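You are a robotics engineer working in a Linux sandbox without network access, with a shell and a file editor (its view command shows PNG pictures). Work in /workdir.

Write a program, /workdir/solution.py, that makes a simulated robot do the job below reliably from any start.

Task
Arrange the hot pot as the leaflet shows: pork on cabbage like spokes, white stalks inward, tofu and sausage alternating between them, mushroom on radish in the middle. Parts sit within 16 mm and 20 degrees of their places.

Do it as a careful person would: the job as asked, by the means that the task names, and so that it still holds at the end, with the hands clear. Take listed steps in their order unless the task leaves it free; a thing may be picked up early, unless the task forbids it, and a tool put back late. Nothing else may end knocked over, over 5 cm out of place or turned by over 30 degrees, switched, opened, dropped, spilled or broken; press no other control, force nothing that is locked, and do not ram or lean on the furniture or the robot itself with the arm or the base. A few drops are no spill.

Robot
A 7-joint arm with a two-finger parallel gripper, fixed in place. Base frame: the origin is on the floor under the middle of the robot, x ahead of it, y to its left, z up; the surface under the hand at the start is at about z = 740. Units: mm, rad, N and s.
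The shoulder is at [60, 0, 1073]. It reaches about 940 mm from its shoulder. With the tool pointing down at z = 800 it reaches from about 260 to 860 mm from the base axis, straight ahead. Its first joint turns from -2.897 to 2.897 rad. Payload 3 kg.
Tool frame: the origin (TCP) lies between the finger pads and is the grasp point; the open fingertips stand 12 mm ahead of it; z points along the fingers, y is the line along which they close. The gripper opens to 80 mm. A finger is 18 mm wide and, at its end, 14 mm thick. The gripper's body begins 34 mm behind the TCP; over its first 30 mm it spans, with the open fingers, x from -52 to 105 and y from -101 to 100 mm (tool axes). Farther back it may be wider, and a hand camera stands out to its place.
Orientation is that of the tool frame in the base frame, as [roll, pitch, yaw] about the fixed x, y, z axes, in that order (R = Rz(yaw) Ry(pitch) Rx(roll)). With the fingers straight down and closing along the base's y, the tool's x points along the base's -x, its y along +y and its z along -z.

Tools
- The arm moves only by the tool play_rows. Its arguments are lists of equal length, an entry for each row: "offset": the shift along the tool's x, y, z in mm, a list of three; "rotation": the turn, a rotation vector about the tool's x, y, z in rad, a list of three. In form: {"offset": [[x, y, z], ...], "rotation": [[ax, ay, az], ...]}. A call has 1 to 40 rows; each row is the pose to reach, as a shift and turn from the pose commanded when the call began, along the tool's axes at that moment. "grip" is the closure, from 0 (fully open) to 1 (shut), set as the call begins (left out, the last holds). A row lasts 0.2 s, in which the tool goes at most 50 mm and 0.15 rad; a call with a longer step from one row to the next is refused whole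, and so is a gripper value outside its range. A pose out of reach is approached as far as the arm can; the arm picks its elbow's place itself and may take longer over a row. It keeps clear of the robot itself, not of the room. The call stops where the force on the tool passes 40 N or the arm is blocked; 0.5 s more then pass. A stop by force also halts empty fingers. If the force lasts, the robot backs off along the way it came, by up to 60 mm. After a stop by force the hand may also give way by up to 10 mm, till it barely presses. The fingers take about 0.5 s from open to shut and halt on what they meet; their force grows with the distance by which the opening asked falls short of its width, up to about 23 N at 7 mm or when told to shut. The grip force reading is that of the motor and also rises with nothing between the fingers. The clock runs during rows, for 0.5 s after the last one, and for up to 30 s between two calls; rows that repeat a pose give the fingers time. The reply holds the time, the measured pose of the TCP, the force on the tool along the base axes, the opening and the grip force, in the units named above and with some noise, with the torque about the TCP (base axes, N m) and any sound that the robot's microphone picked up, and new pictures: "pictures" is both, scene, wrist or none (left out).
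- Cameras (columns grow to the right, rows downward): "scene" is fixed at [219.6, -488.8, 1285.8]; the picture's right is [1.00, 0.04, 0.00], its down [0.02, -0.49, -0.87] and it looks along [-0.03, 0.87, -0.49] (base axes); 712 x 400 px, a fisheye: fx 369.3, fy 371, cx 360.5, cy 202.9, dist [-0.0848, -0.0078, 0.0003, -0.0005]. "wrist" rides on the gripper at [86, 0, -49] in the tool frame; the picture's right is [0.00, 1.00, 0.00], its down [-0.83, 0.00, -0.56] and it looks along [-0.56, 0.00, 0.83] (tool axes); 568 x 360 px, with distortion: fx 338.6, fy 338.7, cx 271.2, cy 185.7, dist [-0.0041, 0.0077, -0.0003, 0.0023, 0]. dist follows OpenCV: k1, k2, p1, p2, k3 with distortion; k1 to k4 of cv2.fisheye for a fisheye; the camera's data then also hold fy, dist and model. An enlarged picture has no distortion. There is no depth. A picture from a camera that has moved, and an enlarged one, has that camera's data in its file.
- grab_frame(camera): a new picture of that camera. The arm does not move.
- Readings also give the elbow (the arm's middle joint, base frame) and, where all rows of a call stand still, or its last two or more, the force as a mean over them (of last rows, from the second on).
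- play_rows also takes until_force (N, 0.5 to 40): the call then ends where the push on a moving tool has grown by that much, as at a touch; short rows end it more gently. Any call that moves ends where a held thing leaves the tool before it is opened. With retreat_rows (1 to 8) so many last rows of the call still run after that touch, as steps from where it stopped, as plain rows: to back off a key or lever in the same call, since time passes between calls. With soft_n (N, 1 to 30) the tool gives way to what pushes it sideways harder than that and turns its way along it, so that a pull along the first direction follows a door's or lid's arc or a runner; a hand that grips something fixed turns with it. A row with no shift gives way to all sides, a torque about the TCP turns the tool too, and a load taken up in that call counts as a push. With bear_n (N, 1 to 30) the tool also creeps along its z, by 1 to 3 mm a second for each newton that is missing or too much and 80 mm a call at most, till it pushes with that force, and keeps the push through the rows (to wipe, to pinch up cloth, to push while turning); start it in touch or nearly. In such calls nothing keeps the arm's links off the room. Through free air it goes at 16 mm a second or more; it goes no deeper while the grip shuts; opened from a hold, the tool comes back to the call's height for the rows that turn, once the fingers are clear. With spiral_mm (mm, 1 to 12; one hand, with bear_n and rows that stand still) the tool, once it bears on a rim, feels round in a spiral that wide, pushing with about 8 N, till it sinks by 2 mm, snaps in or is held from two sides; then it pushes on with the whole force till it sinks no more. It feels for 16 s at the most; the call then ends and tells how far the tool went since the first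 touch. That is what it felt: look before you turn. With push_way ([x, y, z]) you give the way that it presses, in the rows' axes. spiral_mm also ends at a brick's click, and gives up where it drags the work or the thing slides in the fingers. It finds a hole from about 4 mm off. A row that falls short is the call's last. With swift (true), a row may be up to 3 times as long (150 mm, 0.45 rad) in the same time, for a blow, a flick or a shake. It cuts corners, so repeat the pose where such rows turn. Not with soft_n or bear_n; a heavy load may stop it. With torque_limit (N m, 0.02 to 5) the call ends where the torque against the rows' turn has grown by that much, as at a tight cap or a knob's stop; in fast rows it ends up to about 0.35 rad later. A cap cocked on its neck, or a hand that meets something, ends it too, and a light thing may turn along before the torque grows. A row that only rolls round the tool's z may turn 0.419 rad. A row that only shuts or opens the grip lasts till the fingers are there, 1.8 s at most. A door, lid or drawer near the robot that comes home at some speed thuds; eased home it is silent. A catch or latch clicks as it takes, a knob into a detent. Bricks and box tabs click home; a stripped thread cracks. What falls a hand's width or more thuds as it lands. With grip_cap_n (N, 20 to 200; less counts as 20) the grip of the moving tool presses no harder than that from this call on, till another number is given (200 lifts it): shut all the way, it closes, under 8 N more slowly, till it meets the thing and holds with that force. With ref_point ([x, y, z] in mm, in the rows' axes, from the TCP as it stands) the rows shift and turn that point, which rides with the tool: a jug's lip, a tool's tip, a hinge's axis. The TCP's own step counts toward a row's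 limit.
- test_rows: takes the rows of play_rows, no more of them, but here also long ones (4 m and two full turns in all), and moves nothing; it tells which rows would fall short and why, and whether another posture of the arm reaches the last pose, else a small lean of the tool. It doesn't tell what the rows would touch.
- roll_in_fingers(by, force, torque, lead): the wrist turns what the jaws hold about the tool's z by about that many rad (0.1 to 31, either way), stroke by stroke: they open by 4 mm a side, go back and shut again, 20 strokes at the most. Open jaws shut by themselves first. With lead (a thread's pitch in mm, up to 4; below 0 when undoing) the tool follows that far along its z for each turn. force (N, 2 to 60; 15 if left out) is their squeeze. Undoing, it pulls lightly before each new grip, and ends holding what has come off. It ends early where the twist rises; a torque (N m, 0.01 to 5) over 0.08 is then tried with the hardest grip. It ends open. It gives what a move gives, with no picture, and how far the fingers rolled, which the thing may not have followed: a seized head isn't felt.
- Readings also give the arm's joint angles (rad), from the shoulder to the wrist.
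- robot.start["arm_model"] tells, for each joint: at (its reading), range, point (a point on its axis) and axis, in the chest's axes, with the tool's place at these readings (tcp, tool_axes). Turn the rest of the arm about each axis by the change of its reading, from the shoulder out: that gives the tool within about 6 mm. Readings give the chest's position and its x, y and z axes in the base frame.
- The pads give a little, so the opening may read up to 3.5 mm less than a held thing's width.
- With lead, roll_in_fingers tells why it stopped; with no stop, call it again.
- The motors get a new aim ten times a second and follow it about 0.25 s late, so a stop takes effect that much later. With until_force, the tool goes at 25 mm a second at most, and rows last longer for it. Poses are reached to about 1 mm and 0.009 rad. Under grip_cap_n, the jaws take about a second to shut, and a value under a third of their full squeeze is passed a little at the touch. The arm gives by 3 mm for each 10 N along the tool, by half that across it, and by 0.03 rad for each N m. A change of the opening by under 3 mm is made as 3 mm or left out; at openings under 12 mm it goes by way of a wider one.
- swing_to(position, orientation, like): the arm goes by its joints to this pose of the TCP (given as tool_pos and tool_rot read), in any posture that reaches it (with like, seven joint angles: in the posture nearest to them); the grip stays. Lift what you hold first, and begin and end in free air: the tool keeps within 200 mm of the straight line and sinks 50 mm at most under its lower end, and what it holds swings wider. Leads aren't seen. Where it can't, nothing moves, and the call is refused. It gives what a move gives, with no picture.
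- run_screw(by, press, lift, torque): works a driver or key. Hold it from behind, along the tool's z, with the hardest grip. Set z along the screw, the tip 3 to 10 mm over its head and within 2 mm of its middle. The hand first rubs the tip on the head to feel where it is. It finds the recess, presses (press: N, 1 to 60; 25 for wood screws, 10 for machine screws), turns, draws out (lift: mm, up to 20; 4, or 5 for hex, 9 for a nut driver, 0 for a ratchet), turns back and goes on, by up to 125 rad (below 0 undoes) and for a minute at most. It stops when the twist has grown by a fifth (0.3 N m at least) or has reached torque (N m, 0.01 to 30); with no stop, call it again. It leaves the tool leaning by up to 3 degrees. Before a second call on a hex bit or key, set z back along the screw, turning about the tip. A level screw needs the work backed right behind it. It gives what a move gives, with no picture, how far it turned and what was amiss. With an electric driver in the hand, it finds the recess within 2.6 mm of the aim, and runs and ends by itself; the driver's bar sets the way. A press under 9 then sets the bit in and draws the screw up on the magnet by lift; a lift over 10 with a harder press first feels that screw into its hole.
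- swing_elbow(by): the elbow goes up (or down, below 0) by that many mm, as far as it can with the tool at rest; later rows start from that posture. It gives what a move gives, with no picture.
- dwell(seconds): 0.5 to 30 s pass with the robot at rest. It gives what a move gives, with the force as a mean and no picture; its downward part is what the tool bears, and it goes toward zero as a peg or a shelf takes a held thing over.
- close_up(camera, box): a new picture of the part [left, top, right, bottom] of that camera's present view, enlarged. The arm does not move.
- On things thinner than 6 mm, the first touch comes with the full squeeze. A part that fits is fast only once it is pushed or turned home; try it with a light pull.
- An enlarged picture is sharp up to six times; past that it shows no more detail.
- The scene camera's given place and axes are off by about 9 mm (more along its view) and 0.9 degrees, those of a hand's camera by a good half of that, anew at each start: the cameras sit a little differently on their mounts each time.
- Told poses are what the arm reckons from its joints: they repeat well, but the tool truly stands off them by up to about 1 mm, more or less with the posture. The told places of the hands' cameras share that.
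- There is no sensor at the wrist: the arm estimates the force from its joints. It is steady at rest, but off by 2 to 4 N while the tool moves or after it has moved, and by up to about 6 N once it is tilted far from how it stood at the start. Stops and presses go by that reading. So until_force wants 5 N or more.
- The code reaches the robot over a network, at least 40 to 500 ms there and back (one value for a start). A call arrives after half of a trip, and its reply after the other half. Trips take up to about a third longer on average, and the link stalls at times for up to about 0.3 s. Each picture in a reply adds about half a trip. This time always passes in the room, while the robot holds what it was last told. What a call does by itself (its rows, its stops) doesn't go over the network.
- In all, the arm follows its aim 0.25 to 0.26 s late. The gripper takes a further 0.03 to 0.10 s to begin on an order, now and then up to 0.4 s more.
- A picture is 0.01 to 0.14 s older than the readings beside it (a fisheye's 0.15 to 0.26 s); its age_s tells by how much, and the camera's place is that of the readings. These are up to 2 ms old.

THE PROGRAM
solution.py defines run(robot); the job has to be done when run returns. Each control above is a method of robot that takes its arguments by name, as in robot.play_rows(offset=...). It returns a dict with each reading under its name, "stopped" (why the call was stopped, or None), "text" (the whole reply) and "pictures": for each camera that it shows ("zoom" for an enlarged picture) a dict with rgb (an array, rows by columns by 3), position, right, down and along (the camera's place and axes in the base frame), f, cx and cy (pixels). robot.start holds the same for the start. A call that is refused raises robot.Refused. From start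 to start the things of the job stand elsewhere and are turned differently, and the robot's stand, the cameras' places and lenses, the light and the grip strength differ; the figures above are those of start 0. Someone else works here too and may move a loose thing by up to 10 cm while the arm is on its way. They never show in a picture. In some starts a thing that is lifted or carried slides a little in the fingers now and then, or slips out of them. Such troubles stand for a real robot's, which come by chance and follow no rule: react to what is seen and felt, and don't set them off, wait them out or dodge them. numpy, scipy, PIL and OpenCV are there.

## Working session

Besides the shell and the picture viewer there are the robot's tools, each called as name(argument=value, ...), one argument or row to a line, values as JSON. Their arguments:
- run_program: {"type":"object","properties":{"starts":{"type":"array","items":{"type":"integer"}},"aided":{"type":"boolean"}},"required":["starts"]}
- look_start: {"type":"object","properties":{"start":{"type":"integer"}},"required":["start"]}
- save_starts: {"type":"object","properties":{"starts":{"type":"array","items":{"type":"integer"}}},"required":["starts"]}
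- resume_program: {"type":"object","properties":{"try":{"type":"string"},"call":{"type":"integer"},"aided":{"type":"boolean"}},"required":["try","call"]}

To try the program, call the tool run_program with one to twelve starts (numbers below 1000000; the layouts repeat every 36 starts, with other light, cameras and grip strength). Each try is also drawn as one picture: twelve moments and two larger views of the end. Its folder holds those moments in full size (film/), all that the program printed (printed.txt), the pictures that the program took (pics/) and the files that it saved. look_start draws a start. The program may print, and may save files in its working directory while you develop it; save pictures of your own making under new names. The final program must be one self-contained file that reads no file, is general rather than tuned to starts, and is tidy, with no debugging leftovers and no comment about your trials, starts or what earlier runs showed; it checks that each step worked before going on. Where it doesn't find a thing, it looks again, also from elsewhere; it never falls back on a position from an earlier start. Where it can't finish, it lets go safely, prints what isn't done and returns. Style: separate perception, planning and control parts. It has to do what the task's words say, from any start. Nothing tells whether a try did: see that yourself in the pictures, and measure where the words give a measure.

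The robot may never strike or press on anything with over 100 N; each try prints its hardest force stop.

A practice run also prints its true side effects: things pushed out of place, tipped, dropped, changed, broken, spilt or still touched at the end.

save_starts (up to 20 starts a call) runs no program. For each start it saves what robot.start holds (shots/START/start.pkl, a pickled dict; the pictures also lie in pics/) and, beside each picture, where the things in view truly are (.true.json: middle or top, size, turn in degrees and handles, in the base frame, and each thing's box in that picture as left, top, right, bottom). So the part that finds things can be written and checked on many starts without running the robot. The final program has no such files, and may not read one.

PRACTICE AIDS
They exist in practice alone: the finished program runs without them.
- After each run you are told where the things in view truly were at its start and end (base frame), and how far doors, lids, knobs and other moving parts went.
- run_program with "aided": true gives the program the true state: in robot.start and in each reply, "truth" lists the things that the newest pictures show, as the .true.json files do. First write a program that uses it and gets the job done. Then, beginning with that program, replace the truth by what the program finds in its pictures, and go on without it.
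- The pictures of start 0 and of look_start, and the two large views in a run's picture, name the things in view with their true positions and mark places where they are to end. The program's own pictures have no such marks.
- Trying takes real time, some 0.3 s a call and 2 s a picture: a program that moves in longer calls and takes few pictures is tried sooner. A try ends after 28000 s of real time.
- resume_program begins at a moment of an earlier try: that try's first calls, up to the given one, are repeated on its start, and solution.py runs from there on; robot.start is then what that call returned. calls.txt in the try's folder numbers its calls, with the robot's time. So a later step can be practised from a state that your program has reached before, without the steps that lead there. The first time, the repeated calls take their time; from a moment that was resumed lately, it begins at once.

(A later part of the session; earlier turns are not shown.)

```bash
cd /workdir; ls; ls src dev runs; wc -l src/*; cat src/a_head.py
```

```text
dev
pics
runs
shots
solution.py
src
start0
dev:
a1.py
build.sh
c1.py
c2.py
c3.py
cal0.py
cal1.py
cal2.py
cols.pkl
d1.py
d2.py
data.py
e1.py
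e2.py
e3.py
e4.py
e5.py
ed.py
f1.py
f2.py
found.pkl
geo.py
h.py
kin.py
l.png
leaf.png
lib.py
m.png
m2.png
mk.py
mounts.pkl
mv.py
n1.py
n2.py
n3.py
n4.py
o.png
o1.py
p1.py
p2.py
pal.pkl
rect.py
rl.py
s0.png
s0.py
s1.png
s1.py
s2.png
s2.py
scenes.pkl
sheet.py
show.py
t1.py
t2.py
t3.py
tr.py
v1.py
wrap.py

runs:
002_start1
003_start10
004_start1
005_start4
006_start8
007_start8
008_start0
009_start1
009_start2
009_start3
009_start5
009_start6
009_start7
010_start12
010_start13
010_start14
010_start15
010_start16
010_start17
010_start18
010_start19
010_start20
010_start21
011_start1
011_start3

src:
a_head.py
b_view.py
c_scene.py
d_find.py
e_plan.py
f_control.py
g_job.py
  224 src/a_head.py
  214 src/b_view.py
  270 src/c_scene.py
  190 src/d_find.py
  300 src/e_plan.py
   81 src/f_control.py
  245 src/g_job.py
 1524 total
"""Arranges a hot pot as its leaflet shows, working from the wrist camera alone.

The file has five parts: what is known beforehand, perception, planning, control and the job itself.
Lengths are in mm, angles in rad, and poses are 4 x 4 matrices in the base frame.
"""
import itertools
from collections import Counter
from dataclasses import dataclass

import cv2
import numpy as np
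from scipy import ndimage
from scipy.spatial import ConvexHull
from scipy.spatial.transform import Rotation


# ======================================================================================================
# Geometry
# ======================================================================================================

UP = np.array([0.0, 0.0, 1.0])


def turn(vector):
    return Rotation.from_rotvec(vector).as_matrix()


def spin(angle):
    return turn(np.multiply.outer(angle, UP))


def pose_of(position=(0, 0, 0), rotation=np.eye(3)):
    position, rotation = np.asarray(position, float), np.asarray(rotation, float)
    pose = np.zeros(np.broadcast_shapes(position.shape[:-1], rotation.shape[:-2]) + (4, 4))
    pose[..., :3, :3], pose[..., :3, 3], pose[..., 3, 3] = rotation, position, 1
    return pose


def apply(pose, points):
    return np.asarray(points, float) @ np.swapaxes(pose[..., :3, :3], -1, -2) + pose[..., None, :3, 3]


def shifted(pose, offset):
    return pose_of(pose[..., :3, 3] + offset, pose[..., :3, :3])


def wrapped(angle, period=2 * np.pi):
    return (angle + period / 2) % period - period / 2


def heading(pose):
    return np.arctan2(pose[..., 1, 0], pose[..., 0, 0])


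def unit(vectors):
    return vectors / np.maximum(np.linalg.norm(vectors, axis=-1, keepdims=True), 1e-9)


def apart(a, b):
    """The distance between two points, seen from above."""
    return np.linalg.norm(a[..., :2] - b[..., :2], axis=-1)


def angle_between(a, b):
    return np.arctan2(np.linalg.norm(np.cross(a, b), axis=-1), np.sum(a * b, axis=-1))


def circle(radius, count):
    angles = np.arange(count) * 2 * np.pi / count
    return radius * np.column_stack([np.cos(angles), np.sin(angles)])


def rectangle(left, right, half_width, step):
    corners = np.array([(left, -half_width), (right, -half_width), (right, half_width), (left, half_width)], float)
    return np.vstack([np.linspace(a, b, int(np.ceil(apart(a, b) / step)), endpoint=False)
                      for a, b in zip(corners, np.roll(corners, -1, axis=0))])


def mirrored(half_outline):
    return [(x, side * y) for x, y in half_outline for side in (1, -1)]


def layers(*outlines_at_heights):
    return np.array([(x, y, z) for outline, z in outlines_at_heights for x, y in outline], float)


class Solid:
    """A convex body, given by its corners. Its edges are kept as short segments."""

    def __init__(self, corners, step=4.0):
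        self.corners = np.asarray(corners, float)
        self.size = np.ptp(self.corners, axis=0)
        self.radius = np.linalg.norm(self.corners, axis=1).max()
        hull = ConvexHull(self.corners)
        self.planes, face_of = np.unique(hull.equations.round(5) + 0.0, axis=0, return_inverse=True)
        middles, spans, sides = [], [], []
        for triangle, neighbours in enumerate(hull.neighbors):
            for opposite, other in enumerate(neighbours):
                if face_of[triangle] < face_of[other]:
                    a, b = self.corners[np.delete(hull.simplices[triangle], opposite)]
                    count = int(np.ceil(np.linalg.norm(b - a) / step))
                    middles += [a + (b - a) * (k + 0.5) / count for k in range(count)]
                    spans += [(b - a) / count] * count
                    sides += [(face_of[triangle], face_of[other])] * count
        self.middles, self.spans, self.sides = np.array(middles), np.array(spans), np.array(sides)
        self.sharp = angle_between(*self.planes[self.sides.T, :3]) > 1.0
        upper = self.planes[self.planes[:, 2] > 0.5]
        spread = (np.outer(np.arange(90), (0.7549, 0.5698)) % 1 - 0.5) * self.size[:2] * 0.9
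        top = np.column_stack([spread, (-(spread @ upper[:, :2].T + upper[:, 3]) / upper[:, 2]).min(axis=1, initial=999)])
        self.top = top[self.distance(np.eye(4), top * (1.1, 1.1, 0)) < 0]

    @classmethod
    def prism(cls, outline, height, step=4.0):
        return cls(layers((outline, -height / 2), (outline, height / 2)), step)

    @classmethod
    def box(cls, x, y, z, step=4.0):
        return cls.prism(mirrored([(-x / 2, y / 2), (x / 2, y / 2)]), z, step)

    def depth(self, rotations):
        """How far the body's lowest point lies under its middle."""
        return -(rotations[..., 2, :3] @ self.corners.T).min(axis=-1)

    def distance(self, pose, points):
        """How far the points are outside the body at this pose, at the least; negative inside."""
        normals = self.planes[:, :3] @ pose[:3, :3].T
        return (points @ normals.T + (self.planes[:, 3] - normals @ pose[:3, 3])).max(axis=-1)


# ======================================================================================================
# What is known beforehand: the things, the leaflet's plan and the hand
# ======================================================================================================

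TABLE_Z = 740.0
POT_RADIUS, POT_RIM_Z = 148.9, 791.0
POT_FLOOR_RADIUS, POT_FLOOR_Z = 134.5, 746.0
HANDLE_LINE = np.array([(155, 33, 787), (171, 29, 787), (176, 23, 787), (176, 0, 787)], float)
HANDLE = Solid(layers(*[(mirrored([(147, 39), (181, 33)]), z) for z in (42, 52)]))
BOARD = Solid.box(235, 300, 12, step=10)
LEAFLET = Solid(layers((mirrored([(-210, 96), (210, 96)]), 0), (mirrored([(-210, 1), (210, 1)]), 265)), step=12)


@dataclass(frozen=True, eq=False)
class Kind:
    name: str
    solid: Solid
    count: int
    symmetry: int      # like positions in a full turn about its own z; 0 for round things
    grips: tuple       # openings that hold it gently: across it and, where the jaws span that, along it
    least: float       # the least quality of a fit that is believed


CABBAGE = Kind("cabbage", Solid.prism(mirrored(
    [(-39, 9), (-35, 14), (-28, 16.5), (-10, 18.7), (24, 21), (33, 18), (39, 10)]), 16), 6, 1, (36.5,), 0.55)
PORK = Kind("pork", Solid.prism(mirrored(
    [(-30.7, 8), (-29.2, 13), (-24, 15.3), (24, 15.3), (29.2, 13), (30.7, 8)]), 12), 6, 1, (30.5, 56.5), 0.5)
TOFU = Kind("tofu", Solid.box(31.2, 31.2, 24), 3, 4, (30.5, 30.5), 0.55)
SAUSAGE = Kind("sausage", Solid.prism(circle(16.2, 20), 20, step=6), 3, 0, (31.5,), 0.45)
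RADISH = Kind("radish", Solid.prism(circle(28, 24), 18, step=8), 1, 0, (54.0,), 0.52)
MUSHROOM = Kind("mushroom", Solid(layers(
    (circle(20, 16), -9.5), (circle(22, 16), -4), (circle(17.5, 16), 4), (circle(8, 16), 9)), step=9),
    1, 0, (41.5,), 0.33)
KINDS = (CABBAGE, PORK, RADISH, MUSHROOM, TOFU, SAUSAGE)


@dataclass(frozen=True, eq=False)
class Place:
    """Where the leaflet wants a piece: so far from the pot's middle, so many degrees from a handle."""
    kind: Kind
    radius: float
    degrees: float
    base: "Place" = None

    def pose(self, pot):
        floor = POT_FLOOR_Z - TABLE_Z + (self.base.kind.solid.size[2] if self.base else 0)
        return (pot @ pose_of(rotation=spin(np.radians(self.degrees)))
                @ pose_of((self.radius, 0, floor + self.kind.solid.size[2] / 2)))

    def __str__(self):
        return f"{self.kind.name} at {self.degrees} degrees" if self.radius else f"{self.kind.name} in the middle"


MIDDLE = Place(RADISH, 0, 0)
SPOKES = [Place(CABBAGE, 87, degrees) for degrees in range(0, 360, 60)]
PLACES = [MIDDLE, *SPOKES,
          *[Place(SAUSAGE, 105, degrees) for degrees in (90, 210, 330)],
          *[Place(TOFU, 105, degrees) for degrees in (30, 150, 270)],
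          Place(MUSHROOM, 0, 0, MIDDLE), *[Place(PORK, 83, spoke.degrees, spoke) for spoke in SPOKES]]

# Colours as (redness, blueness, log brightness) against the counter's wood, each with its spread.
COLOURS = {
    "wood": [((0.0, 0.0, -0.05), (0.1, 0.09, 0.22)), ((-0.1, -0.1, -0.65), (0.14, 0.14, 0.35))],
    "teal": [((-1.4, 0.84, -0.4), (0.2, 0.16, 0.25)), ((-1.25, 0.65, -1.1), (0.25, 0.22, 0.4))],
    "brown": [((0.25, 0.06, -0.8), (0.14, 0.14, 0.25)), ((0.35, -0.1, -1.3), (0.16, 0.15, 0.25))],
    "pot": [((-0.71, 0.6, -0.75), (0.13, 0.11, 0.22)), ((-0.45, 0.38, -1.45), (0.2, 0.15, 0.3))],
    "cabbage": [((-0.3, 0.35, 0.05), (0.15, 0.18, 0.18)), ((-0.5, -0.35, 0.0), (0.16, 0.2, 0.25)),
                ((-0.95, -0.7, -0.1), (0.22, 0.25, 0.3)), ((-0.95, -0.5, -0.9), (0.25, 0.3, 0.35))],
    "pork": [((-0.05, 0.26, -0.05), (0.12, 0.09, 0.22)), ((0.26, 0.2, -0.25), (0.13, 0.1, 0.2)),
             ((0.6, 0.15, -0.4), (0.15, 0.1, 0.25)), ((0.6, -0.35, -0.9), (0.22, 0.2, 0.3))],
    "tofu": [((-0.26, 0.3, 0.0), (0.09, 0.09, 0.2)), ((-0.5, 0.2, -0.6), (0.18, 0.11, 0.3))],
    "sausage": [((0.12, 0.45, -0.8), (0.22, 0.14, 0.3)), ((0.3, 0.1, -1.5), (0.22, 0.18, 0.3))],
    "radish": [((-0.35, 0.62, 0.17), (0.14, 0.18, 0.15)), ((-0.5, 0.1, -0.45), (0.15, 0.2, 0.3))],
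    "mushroom": [((0.75, -0.15, -1.0), (0.17, 0.16, 0.25)), ((1.0, -0.42, -1.55), (0.17, 0.16, 0.3))],
}
SURFACES = ("wood", "teal", "brown", "pot")

# Corners of one finger's two parts, in the tool frame with the jaws shut.
FINGER_PARTS = (layers((itertools.product((-7, 7), (0, 15)), 11.5), (itertools.product((-9, 9), (0, 15.5)), 7),
                       (itertools.product((-9, 9), (0, 16)), -8)),
                layers((itertools.product((-10, 10), (1, 17)), -7), (itertools.product((-11, 11), (3, 32)), -34)))
# Points of the open finger that the camera sees innermost and topmost.
FINGER_MARKS = np.array([(-7, 40, 10), (7.4, 47, 10)])
# Points on one finger, on its pad and on the rest of the hand and wrist, for keeping them clear of things.
FINGER = layers(*[((rectangle(-1, 1, 1, 0.7) + (0, 1)) * (wide, thick / 2), z)
                  for z, wide, thick in [(12, 8, 14), (8, 9, 15), (3, 9, 15), (-2, 9, 15), (-7, 9, 15),
                                         (-12, 10, 19), (-17, 10, 22), (-23, 11, 26), (-29, 11, 28)]])
PAD = np.array([(x, 0, z) for x in np.linspace(-7, 7, 5) for z in np.linspace(-6, 11, 12)])
HAND = layers((rectangle(-20, 20, 101, 6), -34), (rectangle(-25, 25, 101, 30), -70), (rectangle(-25, 25, 101, 30), -112),
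              (rectangle(75, 110, 24, 8), -50), (rectangle(25, 112, 24, 25), -90),
              (rectangle(-52, -30, 16, 8), -43), (rectangle(-52, -30, 16, 32), -87),
              (circle(88, 8), -130), (circle(55, 8), -190), (circle(55, 8), -250))
CAMERA_PLACE, CAMERA_SLANT = np.array([86.0, 0.0, -49.0]), 0.596
SHOULDER = np.array([60.0, 0.0, 1073.0])
WRIST_BACK, WRIST_OFFSET, WRIST_MIDDLE = 207.0, 88.0, np.pi / 4
```

```bash
cd /workdir; cat src/b_view.py src/c_scene.py
```

```text
# ======================================================================================================
# Perception
# ======================================================================================================

def ramp(value, low, high):
    return np.clip((value - low) / (high - low), 0, 1)


def blur(image, sigma):
    return cv2.GaussianBlur(image, (0, 0), sigma)


def gradient(image):
    return cv2.Sobel(image, cv2.CV_32F, 1, 0, scale=1 / 8), cv2.Sobel(image, cv2.CV_32F, 0, 1, scale=1 / 8)


def tool_pose(reading):
    return pose_of(reading["tool_pos"], Rotation.from_euler("xyz", reading["tool_rot"]).as_matrix())


class View:
    """An undistorted wrist picture, with the pose of the camera and of the tool."""

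    def __init__(self, picture, tool, gap):
        self.lens = np.array([[picture["f"], 0, picture["cx"]],
                              [0, picture.get("fy", picture["f"]), picture["cy"]], [0, 0, 1]])
        self.rgb = np.ascontiguousarray(picture["rgb"])
        self.valid = np.ones(self.rgb.shape[:2], np.uint8)
        if picture.get("dist") is not None:
            maps = cv2.initUndistortRectifyMap(self.lens, np.array(picture["dist"], float), None, self.lens,
                                               self.valid.shape[::-1], cv2.CV_32FC1)
            self.rgb = cv2.remap(self.rgb, *maps, cv2.INTER_CUBIC, borderMode=cv2.BORDER_REPLICATE)
            self.valid = cv2.remap(self.valid, *maps, cv2.INTER_NEAREST)
        axes = np.column_stack([picture["right"], picture["down"], picture["along"]])
        self.told = self.camera = pose_of(picture["position"], Rotation.from_matrix(axes).as_matrix())
        self.tool, self.gap = tool, gap
        self.shares = None

    @property
    def eye(self):
        return self.camera[:3, 3]

    def correct(self, mount):
        self.camera = self.told @ pose_of(mount[:3], turn(mount[3:6]))

    def project(self, points):
        image = (points - self.eye) @ self.camera[:3, :3] @ self.lens.T
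        return image[..., :2] / np.maximum(image[..., 2:], 1e-3)

    def onto_plane(self, pixels, z):
        rays = np.column_stack([pixels, np.ones(len(pixels))]) @ np.linalg.inv(self.lens).T @ self.camera[:3, :3].T
        return self.eye[:2] + rays[:, :2] * (z - self.eye[2]) / np.minimum(rays[:, 2:], -1e-3)

    def sample(self, image, points):
        """The image's values where a 2-D array of points appears; 0 outside the picture."""
        pixels = np.clip(self.project(points), -1e4, 1e4).astype(np.float32)
        return cv2.remap(image, pixels[..., 0], pixels[..., 1], cv2.INTER_LINEAR)

    def covered_by(self, corners, margin=0):
        """The mask of the pixels that a convex body with these corners covers."""
        depth = (corners - self.eye) @ self.camera[:3, 2] - 10
        cuts = [a + (b - a) * da / (da - db) for a, da in zip(corners, depth) if da > 0
                for b, db in zip(corners, depth) if db <= 0]
        mask = np.zeros_like(self.valid)
        if (depth > 0).any():
            outline = cv2.convexHull(self.project(np.vstack([corners[depth > 0], *cuts])).round().astype(np.int32))
            cv2.fillConvexPoly(mask, outline, 1)
            if margin:
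                cv2.polylines(mask, [outline], True, 1, 2 * margin)
        return mask > 0

    def mask_fingers(self):
        for side in (1, -1):
            for part in FINGER_PARTS:
                corners = (part + (0, self.gap / 2, 0)) * (1, side, 1)
                self.valid[self.covered_by(apply(self.tool, corners), 3)] = 0


class Palette:
    """Tells materials apart. Colours are taken against the counter's wood, which evens out light and camera."""

    def __init__(self, views):
        pixels = np.vstack([blur(v.rgb, 1)[::4, ::4].reshape(-1, 3) for v in views]).astype(float) + 1
        green = pixels[:, 1]
        red, blue = np.log(pixels[:, 0] / green), np.log(pixels[:, 2] / green)
        wood = (green > 90) & (-0.6 < blue) & (blue < -0.1) & (-0.08 < red) & (red < 0.35)
        usual = np.median(blue[wood & (green > 150) & (green < 215)])
        wood &= (usual - 0.15 < blue) & (blue < usual + 0.06 + 0.003 * np.maximum(green - 200, 0))
        self.level = np.median(green[wood])
        bins = [(level, wood & (abs(green - level) <= 4)) for level in range(100, 256, 8)]
        levels, reds, blues = np.array([(level, np.median(red[members]), np.median(blue[members]))
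                                        for level, members in bins if members.sum() > 60]).T
        scale = np.arange(256.0)
        unclipped = levels * np.exp(reds) < 250
        self.red = scale * np.exp(np.interp(scale, levels[unclipped], reds[unclipped]))
        self.blue = scale * np.exp(np.interp(scale, levels, blues))
        self.unit = np.maximum(scale - self.blue, 8) + 4

    def features(self, rgb):
        green = rgb[..., 1].round().astype(int)
        return ((rgb[..., 0] - np.minimum(self.red[green], 255)) / self.unit[green],
                (rgb[..., 2] - self.blue[green]) / self.unit[green])

    def classify(self, view):
        """Stores in the view how likely each pixel is of each material."""
        rgb = blur(view.rgb.astype(np.float32), 0.7)
        green = rgb[..., 1].round().astype(np.uint8)
        brightness = np.log((np.arange(256) + 4) / self.level)
        glare = 1 + ramp(np.arange(256), 235, 255)
        view.shares = {}
        for name, shades in COLOURS.items():
            view.shares[name] = 0
            for (red, blue, light), spread in shades:
                red_spread, blue_spread = (np.hypot(s * self.unit * glare, 1.5) for s in spread[:2])
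                tables = [np.minimum(self.red + red * self.unit, 255), 1 / red_spread,
                          np.minimum(self.blue + blue * self.unit, 255), 1 / blue_spread,
                          ((brightness - light) / spread[2]) ** 2]
                red_mean, red_gain, blue_mean, blue_gain, miss = (cv2.LUT(green, np.float32(t)) for t in tables)
                miss += ((rgb[..., 0] - red_mean) * red_gain) ** 2 + ((rgb[..., 2] - blue_mean) * blue_gain) ** 2
                view.shares[name] += np.float32(1 / len(shades) / np.prod(spread)) / (1 + miss / 8) ** 5.5
        view.backdrop = sum(view.shares[name] for name in SURFACES) + 0.02
        view.clutter = sum(view.shares[kind.name] for kind in KINDS)


def likeness(view, name):
    """For each pixel, the chance that it shows this material and not what is usually around it."""
    own = view.shares[name]
    rest = view.backdrop - own + view.clutter if name in SURFACES else view.backdrop + 0.25 * (view.clutter - own)
    return own / (own + rest)


class Patch:
    """The part of a view around one thing, seen head on and prepared for scoring outlines of that thing."""

    def __init__(self, view, chance, valid, centre, reach, grain=0.6):
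        along = (centre - view.eye) / np.linalg.norm(centre - view.eye)
        right = np.cross(view.camera[:3, 1], along)
        right /= np.linalg.norm(right)
        self.axes = np.column_stack([right, np.cross(along, right), along])
        self.eye, self.half, self.grain = view.eye, int(reach / grain), grain
        self.focal = np.linalg.norm(centre - view.eye) / grain
        lens = np.array([[self.focal, 0, self.half], [0, self.focal, self.half], [0, 0, 1]])
        to_view = view.lens @ view.camera[:3, :3].T @ self.axes @ np.linalg.inv(lens)

        def warp(image, border=cv2.BORDER_REPLICATE):
            return cv2.warpPerspective(image, to_view, (2 * self.half + 1,) * 2,
                                       flags=cv2.INTER_LINEAR | cv2.WARP_INVERSE_MAP, borderMode=border)

        valid = warp(valid.astype(np.float32), cv2.BORDER_CONSTANT)
        valid[[0, -1]] = valid[:, [0, -1]] = 0
        seen = cv2.erode(valid, np.ones((7, 7)), borderValue=0)
        self.chance = warp(chance)
        inward = sum(np.dstack(gradient(blur(self.chance * valid, s) / (blur(valid, s) + 1e-3))) * s * 2.5 * share
                     for s, share in ((1.7, 0.35), (4, 0.35), (9, 0.3)))
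        logs = np.log(blur(warp(view.rgb).astype(np.float32), 1.2) + 25)
        gx, gy = gradient(np.dstack([logs[..., 1], 2 * (logs[..., 0] - logs[..., 1]), 2 * (logs[..., 2] - logs[..., 1])]))
        energy = (gx ** 2 + gy ** 2).sum(axis=2)
        scale = 1 / np.sqrt((energy + 1e-5) * (2 * blur(energy, 4) + 4e-4))
        across = np.dstack([(gx ** 2 - gy ** 2).sum(axis=2) * scale, 2 * (gx * gy).sum(axis=2) * scale])
        self.field = np.dstack([inward, across, np.ones_like(seen)]) * seen[..., None]
        self.grey = np.dstack([blur(logs[..., 1], 1.2), np.ones_like(seen)]) * seen[..., None]

    def pixels(self, flat):
        index = np.clip(flat * self.focal + self.half + 0.5, 0, 2 * self.half).astype(int)
        return index[..., 1], index[..., 0]

    def pattern(self, solid, poses):
        """For each pose, the pattern on the body's top, with no mean and a length of 1 if it is distinct."""
        points = (apply(poses, solid.top) - self.eye) @ self.axes
        grey, seen = np.moveaxis(self.grey[self.pixels(points[..., :2] / points[..., 2:])], -1, 0)
        grey = grey - seen * (grey.sum(axis=1) / (seen.sum(axis=1) + 1e-6))[:, None]
        shown = ramp(-poses[:, :3, 2] @ self.axes[:, 2], 0.1, 0.3)
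        return grey * (shown / np.sqrt((grey ** 2).sum(axis=1) + 0.04 ** 2 * len(solid.top)))[:, None]

    def match(self, solid, poses):
        """For each pose: how well the picture bears out the body's outline, and the share of it that is in view."""
        rotations = self.axes.T @ poses[:, :3, :3]
        centres = (poses[:, :3, 3] - self.eye) @ self.axes
        eyes = -np.einsum("nij,ni->nj", rotations, centres)
        facing = eyes @ solid.planes[:, :3].T + solid.planes[:, 3] > 0
        first, second = facing[:, solid.sides[:, 0]], facing[:, solid.sides[:, 1]]
        which, edge = np.nonzero((first != second) | (first & solid.sharp))
        outline = (first != second)[which, edge]
        points = np.einsum("mij,mj->mi", rotations[which], solid.middles[edge]) + centres[which]
        spans = np.einsum("mij,mj->mi", rotations[which], solid.spans[edge])
        flat = points[:, :2] / points[:, 2:]
        tangent = (spans[:, :2] - flat * spans[:, 2:]) / points[:, 2:]
        length = np.linalg.norm(tangent, axis=1) + 1e-12
        nx, ny = tangent[:, 1] / length, -tangent[:, 0] / length
        inside = (centres[:, :2] / centres[:, 2:])[which] - flat
        sign = np.sign(nx * inside[:, 0] + ny * inside[:, 1]) * outline
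        values = self.field[self.pixels(flat)]
        colour = sign * (values[:, 0] * nx + values[:, 1] * ny)
        edges = (values[:, 2] * (nx * nx - ny * ny) + values[:, 3] * 2 * nx * ny) * np.where(outline, 0.35, 0.25)
        girth = np.bincount(which, length * outline, len(poses)) + 1e-9
        return (np.bincount(which, (colour + edges) * length, len(poses)) / girth,
                np.bincount(which, values[:, 4] * length * outline, len(poses)) / girth)


def evolve(score, population, rounds, rng):
    """Differential evolution. Returns the best member and its score."""
    scores = score(population)
    for _ in range(rounds):
        count = len(population)
        leaders = population[np.argsort(-scores)[rng.integers(max(count // 6, 1), size=count)]]
        a, b = population[rng.integers(count, size=(2, count))]
        trial = population + rng.uniform(0.3, 0.9, (count, 1)) * (leaders - population + a - b)
        trial = np.where(rng.random(trial.shape) < 0.85, trial, population)
        trial_scores = score(trial)
        better = trial_scores > scores
        population[better], scores[better] = trial[better], trial_scores[better]
    return population[scores.argmax()], scores.max()


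@dataclass(eq=False)
class Piece:
    kind: Kind
    pose: np.ndarray
    quality: float = 0.0
    seen_closely: bool = False
    setbacks: int = 0

    @property
    def centre(self):
        return self.pose[:3, 3]

    @property
    def tilt(self):
        return angle_between(self.pose[:3, 2], UP)


class Scene:
    """Where everything is. The pot's frame stands on the counter: x along the handles, y away from the robot."""

    def __init__(self, pot):
        self.pot = pot
        self.boards, self.leaflet, self.pieces = [], None, []
        self.borders = {}
        self.lost_at = pot[:3, 3]

    def besides(self, piece):
        return [other for other in self.pieces if other is not piece]

    def lacking(self, kind):
        return max(kind.count - sum(piece.kind is kind for piece in self.pieces), 0)

    def forget(self, piece):
        self.pieces.remove(piece)
        self.lost_at = piece.centre

    def lying_on(self, piece):
        above = apply(piece.pose, piece.kind.solid.top) + 5 * UP
        return [other for other in self.besides(piece) if other.centre[2] > piece.centre[2] + 5
                and other.kind.solid.distance(other.pose, above).min() < 0]

    def fixtures(self):
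        bodies = [(HANDLE, self.pot), (HANDLE, self.pot @ pose_of(rotation=spin(np.pi)))]
        bodies += [(BOARD, board) for board in self.boards]
        return bodies + ([(LEAFLET, self.leaflet)] if self.leaflet is not None else [])

    def inside_counter(self, points):
        return np.min([offset - points @ normal for normal, offset in self.borders.values()], axis=0)

    def pot_distance(self, points):
        radius, z = np.linalg.norm(points[..., :2] - self.pot[:2, 3], axis=-1), points[..., 2]
        foot = np.array([POT_FLOOR_RADIUS + 2, POT_FLOOR_Z - 2])
        wall = np.array([POT_RADIUS - 1.5, POT_RIM_Z - 2]) - foot
        share = np.clip(((radius - foot[0]) * wall[0] + (z - foot[1]) * wall[1]) / (wall @ wall), 0, 1)
        to_wall = np.hypot(radius - foot[0] - share * wall[0], z - foot[1] - share * wall[1]) - 2
        return np.minimum(to_wall, np.maximum(z - POT_FLOOR_Z, radius - foot[0]))

    def distance(self, points, pieces=(), ground=True, horizon=30):
        """How far each point is from the nearest thing, if that is within the horizon; negative inside it."""
        flat = points.reshape(-1, 3)
        low, high = flat.min(axis=0) - horizon, flat.max(axis=0) + horizon
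        nearest = np.minimum(self.pot_distance(points), horizon)
        if ground:
            nearest = np.minimum(nearest, points[..., 2] - TABLE_Z)
        if "wall" in self.borders:
            normal, offset = self.borders["wall"]
            nearest = np.minimum(nearest, offset - points @ normal)
        for solid, pose in self.fixtures() + [(piece.kind.solid, piece.pose) for piece in pieces]:
            corners = apply(pose, solid.corners)
            first, last = corners.min(axis=0), corners.max(axis=0)
            if (first < high).all() and (last > low).all():
                near = ((points > first - horizon) & (points < last + horizon)).all(axis=-1)
                nearest[near] = np.minimum(nearest[near], solid.distance(pose, points[near]))
        return nearest

    def floor_under(self, point, pieces):
        """The height of whatever lies under a point."""
        column = np.array([(*point[:2], z) for z in np.arange(TABLE_Z, TABLE_Z + 45)])
        return column[self.distance(column, pieces) <= 0.1, 2].max()

    def unrest(self, solid, poses, pieces):
        """By how many mm each pose sinks into other things, and by how many it lacks support on some side."""
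        points = apply(poses, solid.middles)
        gaps = self.distance(points, pieces, horizon=10)
        outward = (points[..., :2] - poses[:, None, :2, 3]) @ circle(1, 8).T
        support = np.where(outward > -2, gaps[..., None], 10).min(axis=1).max(axis=1)
        return np.maximum(-gaps.min(axis=1), 0), np.maximum(support, 0)


def plan_grid(frame, x_range, y_range, z, grain):
    x, y = np.meshgrid(np.arange(*x_range, grain), np.arange(*y_range, grain))
    return np.dstack([np.dstack([x, y]) @ frame[:2, :2].T + frame[:2, 3], np.full(x.shape, float(z))])


def merged(views, images, points, masks=None):
    """The mean of the views' images at these points, steep near views counting most, and the weight of it."""
    total = weight = 0
    for view, image, mask in zip(views, images, masks or [view.valid for view in views]):
        ray = view.eye - points
        share = view.sample(np.float32(mask), points) * (ray[..., 2] * 400 / (ray ** 2).sum(axis=-1)) ** 4
        total, weight = total + share * view.sample(np.float32(image), points), weight + share
    return np.float32(total / (weight + 1e-9)), weight


def spot_pot(view):
    """The middle of the pot, as a dark disc on the bright counter, or None."""
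    points = plan_grid(pose_of(view.eye), (-700, 700), (-700, 700), POT_RIM_Z, 4)
    grey = view.rgb.mean(axis=2)
    seen = view.sample(np.float32(view.valid), points)
    bright = view.sample(np.float32(ramp(grey / np.percentile(grey, 90), 0.45, 0.7)), points) * seen
    radius = np.hypot(*np.mgrid[-45:46, -45:46]) * 4
    means, shares = [], []
    for low, high in ((POT_RADIUS + 4, POT_RADIUS + 22), (POT_RADIUS - 22, POT_RADIUS - 4)):
        ring = np.float32((low < radius) & (radius < high))
        shares.append(cv2.filter2D(seen, -1, ring / ring.sum()))
        means.append(cv2.filter2D(bright, -1, ring / ring.sum()) / (shares[-1] + 1e-3))
    score = (means[0] - means[1]) * ramp(np.minimum(*shares), 0.2, 0.6)
    return points.reshape(-1, 3)[score.argmax(), :2] if score.max() > 0.5 else None


def rim_pixels(view, centre, width):
    """The pixels where the dark pot ends, sought within this width of the expected rim."""
    radii = POT_RADIUS + np.arange(-width - 4, width + 4.1, 0.25)
    flat = centre + circle(1, 180)[:, None] * radii[:, None]
    points = np.dstack([flat, np.full(flat.shape[:2], POT_RIM_Z)])
    rise = ndimage.gaussian_filter1d(view.sample(view.rgb.astype(np.float32).mean(axis=2), points), 4, order=1)
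    rows, peak = np.arange(len(rise)), rise[:, 16:-16].argmax(axis=1) + 16
    good = (view.sample(view.valid, points) > 0).all(axis=1) & (rise[rows, peak] > 2)
    return view.project(points[rows, peak][good & (peak > 16) & (peak < len(radii) - 17)])


def rim_misses(view, pixels, centre):
    return np.linalg.norm(view.onto_plane(pixels, POT_RIM_Z) - centre, axis=1) - POT_RADIUS


def finger_marks(views):
    """The innermost column and the top row of each open fingertip in the picture."""
    still = np.percentile([view.rgb.mean(axis=2) for view in views], 80, axis=0)
    top, half = len(still) * 2 // 3, still.shape[1] * 2
    still = cv2.resize(still[top:], None, fx=4, fy=4)
    labels = ndimage.label(still < 0.55 * np.percentile(still, 2) + 0.45 * np.median(still))[0]
    marks = []
    for side, part in ((-1, labels[:, :half]), (1, labels[:, half:])):
        rows, columns = np.nonzero(labels == np.bincount(part.ravel(), minlength=2)[1:].argmax() + 1)
        middle = columns[rows <= rows.min() + 6].mean()
        marks += [side * (side * columns).min() - side / 2, rows[abs(columns - middle) < 10].min(initial=rows.max()) - 0.5]
    return (np.array(marks) + 0.5) / 4 - 0.5 + [0, top, 0, top]


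def robust_steps(misses, values, guess, spread, scale, rounds=5):
    """Gauss-Newton steps on misses(values) -> (outlier-prone, trusted), with a prior around the guess."""
    for _ in range(rounds):
        loose, firm = misses(values)
        now = np.concatenate([loose, firm])
        slopes = np.column_stack([(np.concatenate(misses(values + step)) - now) / step.sum()
                                  for step in np.diag(np.minimum(spread, 10) / 100)])
        weights = np.concatenate([1 / 16 / (1 + (loose / scale) ** 2), np.ones(len(firm))])
        values = values - np.linalg.solve(slopes.T @ (slopes * weights[:, None]) + np.diag(spread ** -2.0),
                                          slopes.T @ (weights * now) + (values - guess) / spread ** 2)
    return values


RIM_STAGES = ((18, 4), (7, 1), (4, 0.5), (3, 0.4))


def calibrate(views, others, centre):
    """How the camera truly sits on the hand, from the fingertips and from the pot's rim seen from all round.

    Returns that correction and the pot's middle, or None if the views do not agree."""
    marks = finger_marks(views + others)
    points = apply(views[0].tool, np.vstack([FINGER_MARKS * (1, -1, 1), FINGER_MARKS]))

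    def misses(x):
        for view in views:
            view.correct(x)
        return (np.concatenate([rim_misses(view, pixels, x[6:]) for view, pixels in zip(views, rims)]),
                views[0].project(points)[[0, 1, 2, 3], [0, 1, 0, 1]] - marks)

    values = guess = np.concatenate([np.zeros(6), centre])
    for width, scale in RIM_STAGES:
        for view in views:
            view.correct(values)
        rims = [rim_pixels(view, values[6:], width) for view in views]
        values = robust_steps(misses, values, guess, np.array([6, 6, 8, 0.009, 0.009, 0.009, 1e3, 1e3]), scale)
    rim, fingers = misses(values)
    if (abs(rim) < 1).sum() < 70 * len(views) or abs(fingers).max() > 3:
        return None
    return values[:6], values[6:]


def trace_pot(view, centre):
    """The pot's middle from its rim near the expected place, or None if the rim is not there."""
    guess = centre
    for width, scale in RIM_STAGES:
        pixels = rim_pixels(view, centre, width)
        centre = robust_steps(lambda x: (rim_misses(view, pixels, x), []), centre, guess, np.full(2, 30.0), scale)
    return centre if (abs(rim_misses(view, pixels, centre)) < 1.2).sum() >= 45 else None


def pot_pose(views, palette, centre):
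    """The pot's frame, from its golden handles."""
    line = np.vstack([np.linspace(a, b, 8) for a, b in zip(HANDLE_LINE, HANDLE_LINE[1:])])
    line = np.vstack([line * (x, y, 1) for x in (1, -1) for y in (1, -1)])
    yaws = np.arctan2(centre[1], centre[0]) + np.radians(np.arange(-180, 0, 0.5))
    points = apply(pose_of([*centre, 0], spin(yaws)), line)
    score = 0
    for view in views:
        red, blue = palette.features(view.rgb.astype(np.float32))
        gold = np.float32(ramp(-blue, 0.25, 0.7) * ramp(red, -0.5, -0.2) * view.valid)
        score = score + view.sample(blur(gold, 1.5), points).mean(axis=1)
    return pose_of([*centre, TABLE_Z], spin(yaws[ndimage.gaussian_filter1d(score, 3, mode="wrap").argmax()]))


def find_border(views, pot, angle, offsets, span):
    """The straight line where the counter's wood ends, in the given direction from the pot."""
    woods = [likeness(v, "wood") * 0.5 + ramp(v.rgb[..., 1] / np.percentile(v.rgb[..., 1], 90), 0.3, 0.7) * 0.5
             for v in views]
    best = (-np.inf, None)
    for skew in np.radians(np.arange(-9, 10)):
        frame = pot @ pose_of(rotation=spin(angle + skew))
        wood, weight = merged(views, woods, plan_grid(frame, offsets, span, TABLE_Z, 3))
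        seen = np.minimum(weight[:, :-3], weight[:, 3:]) > 0.01
        drop = ((wood[:, :-3] - wood[:, 3:]) * seen).mean(axis=0)
        offset = offsets[0] + 3 * drop.argmax() + 4.5
        best = max(best, (drop.max(), (frame[:3, 0], frame[:3, 0] @ frame[:3, 3] + offset)), key=lambda b: b[0])
    return best[1]


def fit_upright(solid, views, chances, guess, spread, rng):
    """Fits a large thing that stands on the counter. Returns its pose and how well it matches."""
    patches = [Patch(view, chance, view.valid, guess[:3, 3], solid.radius + 90, 2.0)
               for view, chance in zip(views, chances)]

    def poses(x):
        return guess @ pose_of(x * (1, 1, 0), spin(x[..., 2]))

    def score(x):
        return sum(patch.match(solid, poses(x))[0] for patch in patches)

    starts = rng.uniform(-1, 1, (400, 3)) * spread
    best, value = evolve(score, starts[np.argsort(-score(starts))[:30]], 25, rng)
    return poses(best), value / (sum(patch.match(solid, poses(best[None]))[1][0] for patch in patches) + 0.3)


def facing_views(views, point, count):
    return sorted(views, key=lambda view: angle_between(point - view.eye, view.camera[:3, 2]))[:count]


def find_furniture(views, pot, rng):
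    """The counter's borders, the two boards and the leaflet."""
    scene = Scene(pot)
    scene.borders = {"wall": find_border(views, pot, 0, (500, 760), (-200, 300)),
                     "front": find_border(views, pot, -np.pi / 2, (165, 360), (-500, 500)),
                     "end": find_border(views, pot, np.pi, (500, 760), (-300, 200))}
    points = plan_grid(pot, (-700, 700), (-300, 300), TABLE_Z + BOARD.size[2], 4)
    for name in ("brown", "teal"):
        chances = [likeness(view, name) + (name == "brown") * likeness(view, "sausage") for view in views]
        image = merged(views, chances, points)[0] * (scene.inside_counter(points) > 0)
        middle = points.reshape(-1, 3)[cv2.blur(image, tuple((BOARD.size[:2] / 4).astype(int))).argmax()]
        near = [views.index(view) for view in facing_views(views, middle, 3)]
        guess = pose_of(middle - UP * BOARD.size[2] / 2, pot[:3, :3])
        scene.boards.append(fit_upright(BOARD, [views[k] for k in near], [chances[k] for k in near],
                                        guess, (20, 20, 0.25), rng)[0])
    guess = pot @ pose_of((0, 315, 0))
    near = facing_views(views, guess[:3, 3], 5)
    scene.leaflet = fit_upright(LEAFLET, near, [1 - likeness(view, "wood") for view in near],
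                                guess, (80, 60, 0.3), rng)[0]
    return scene
```

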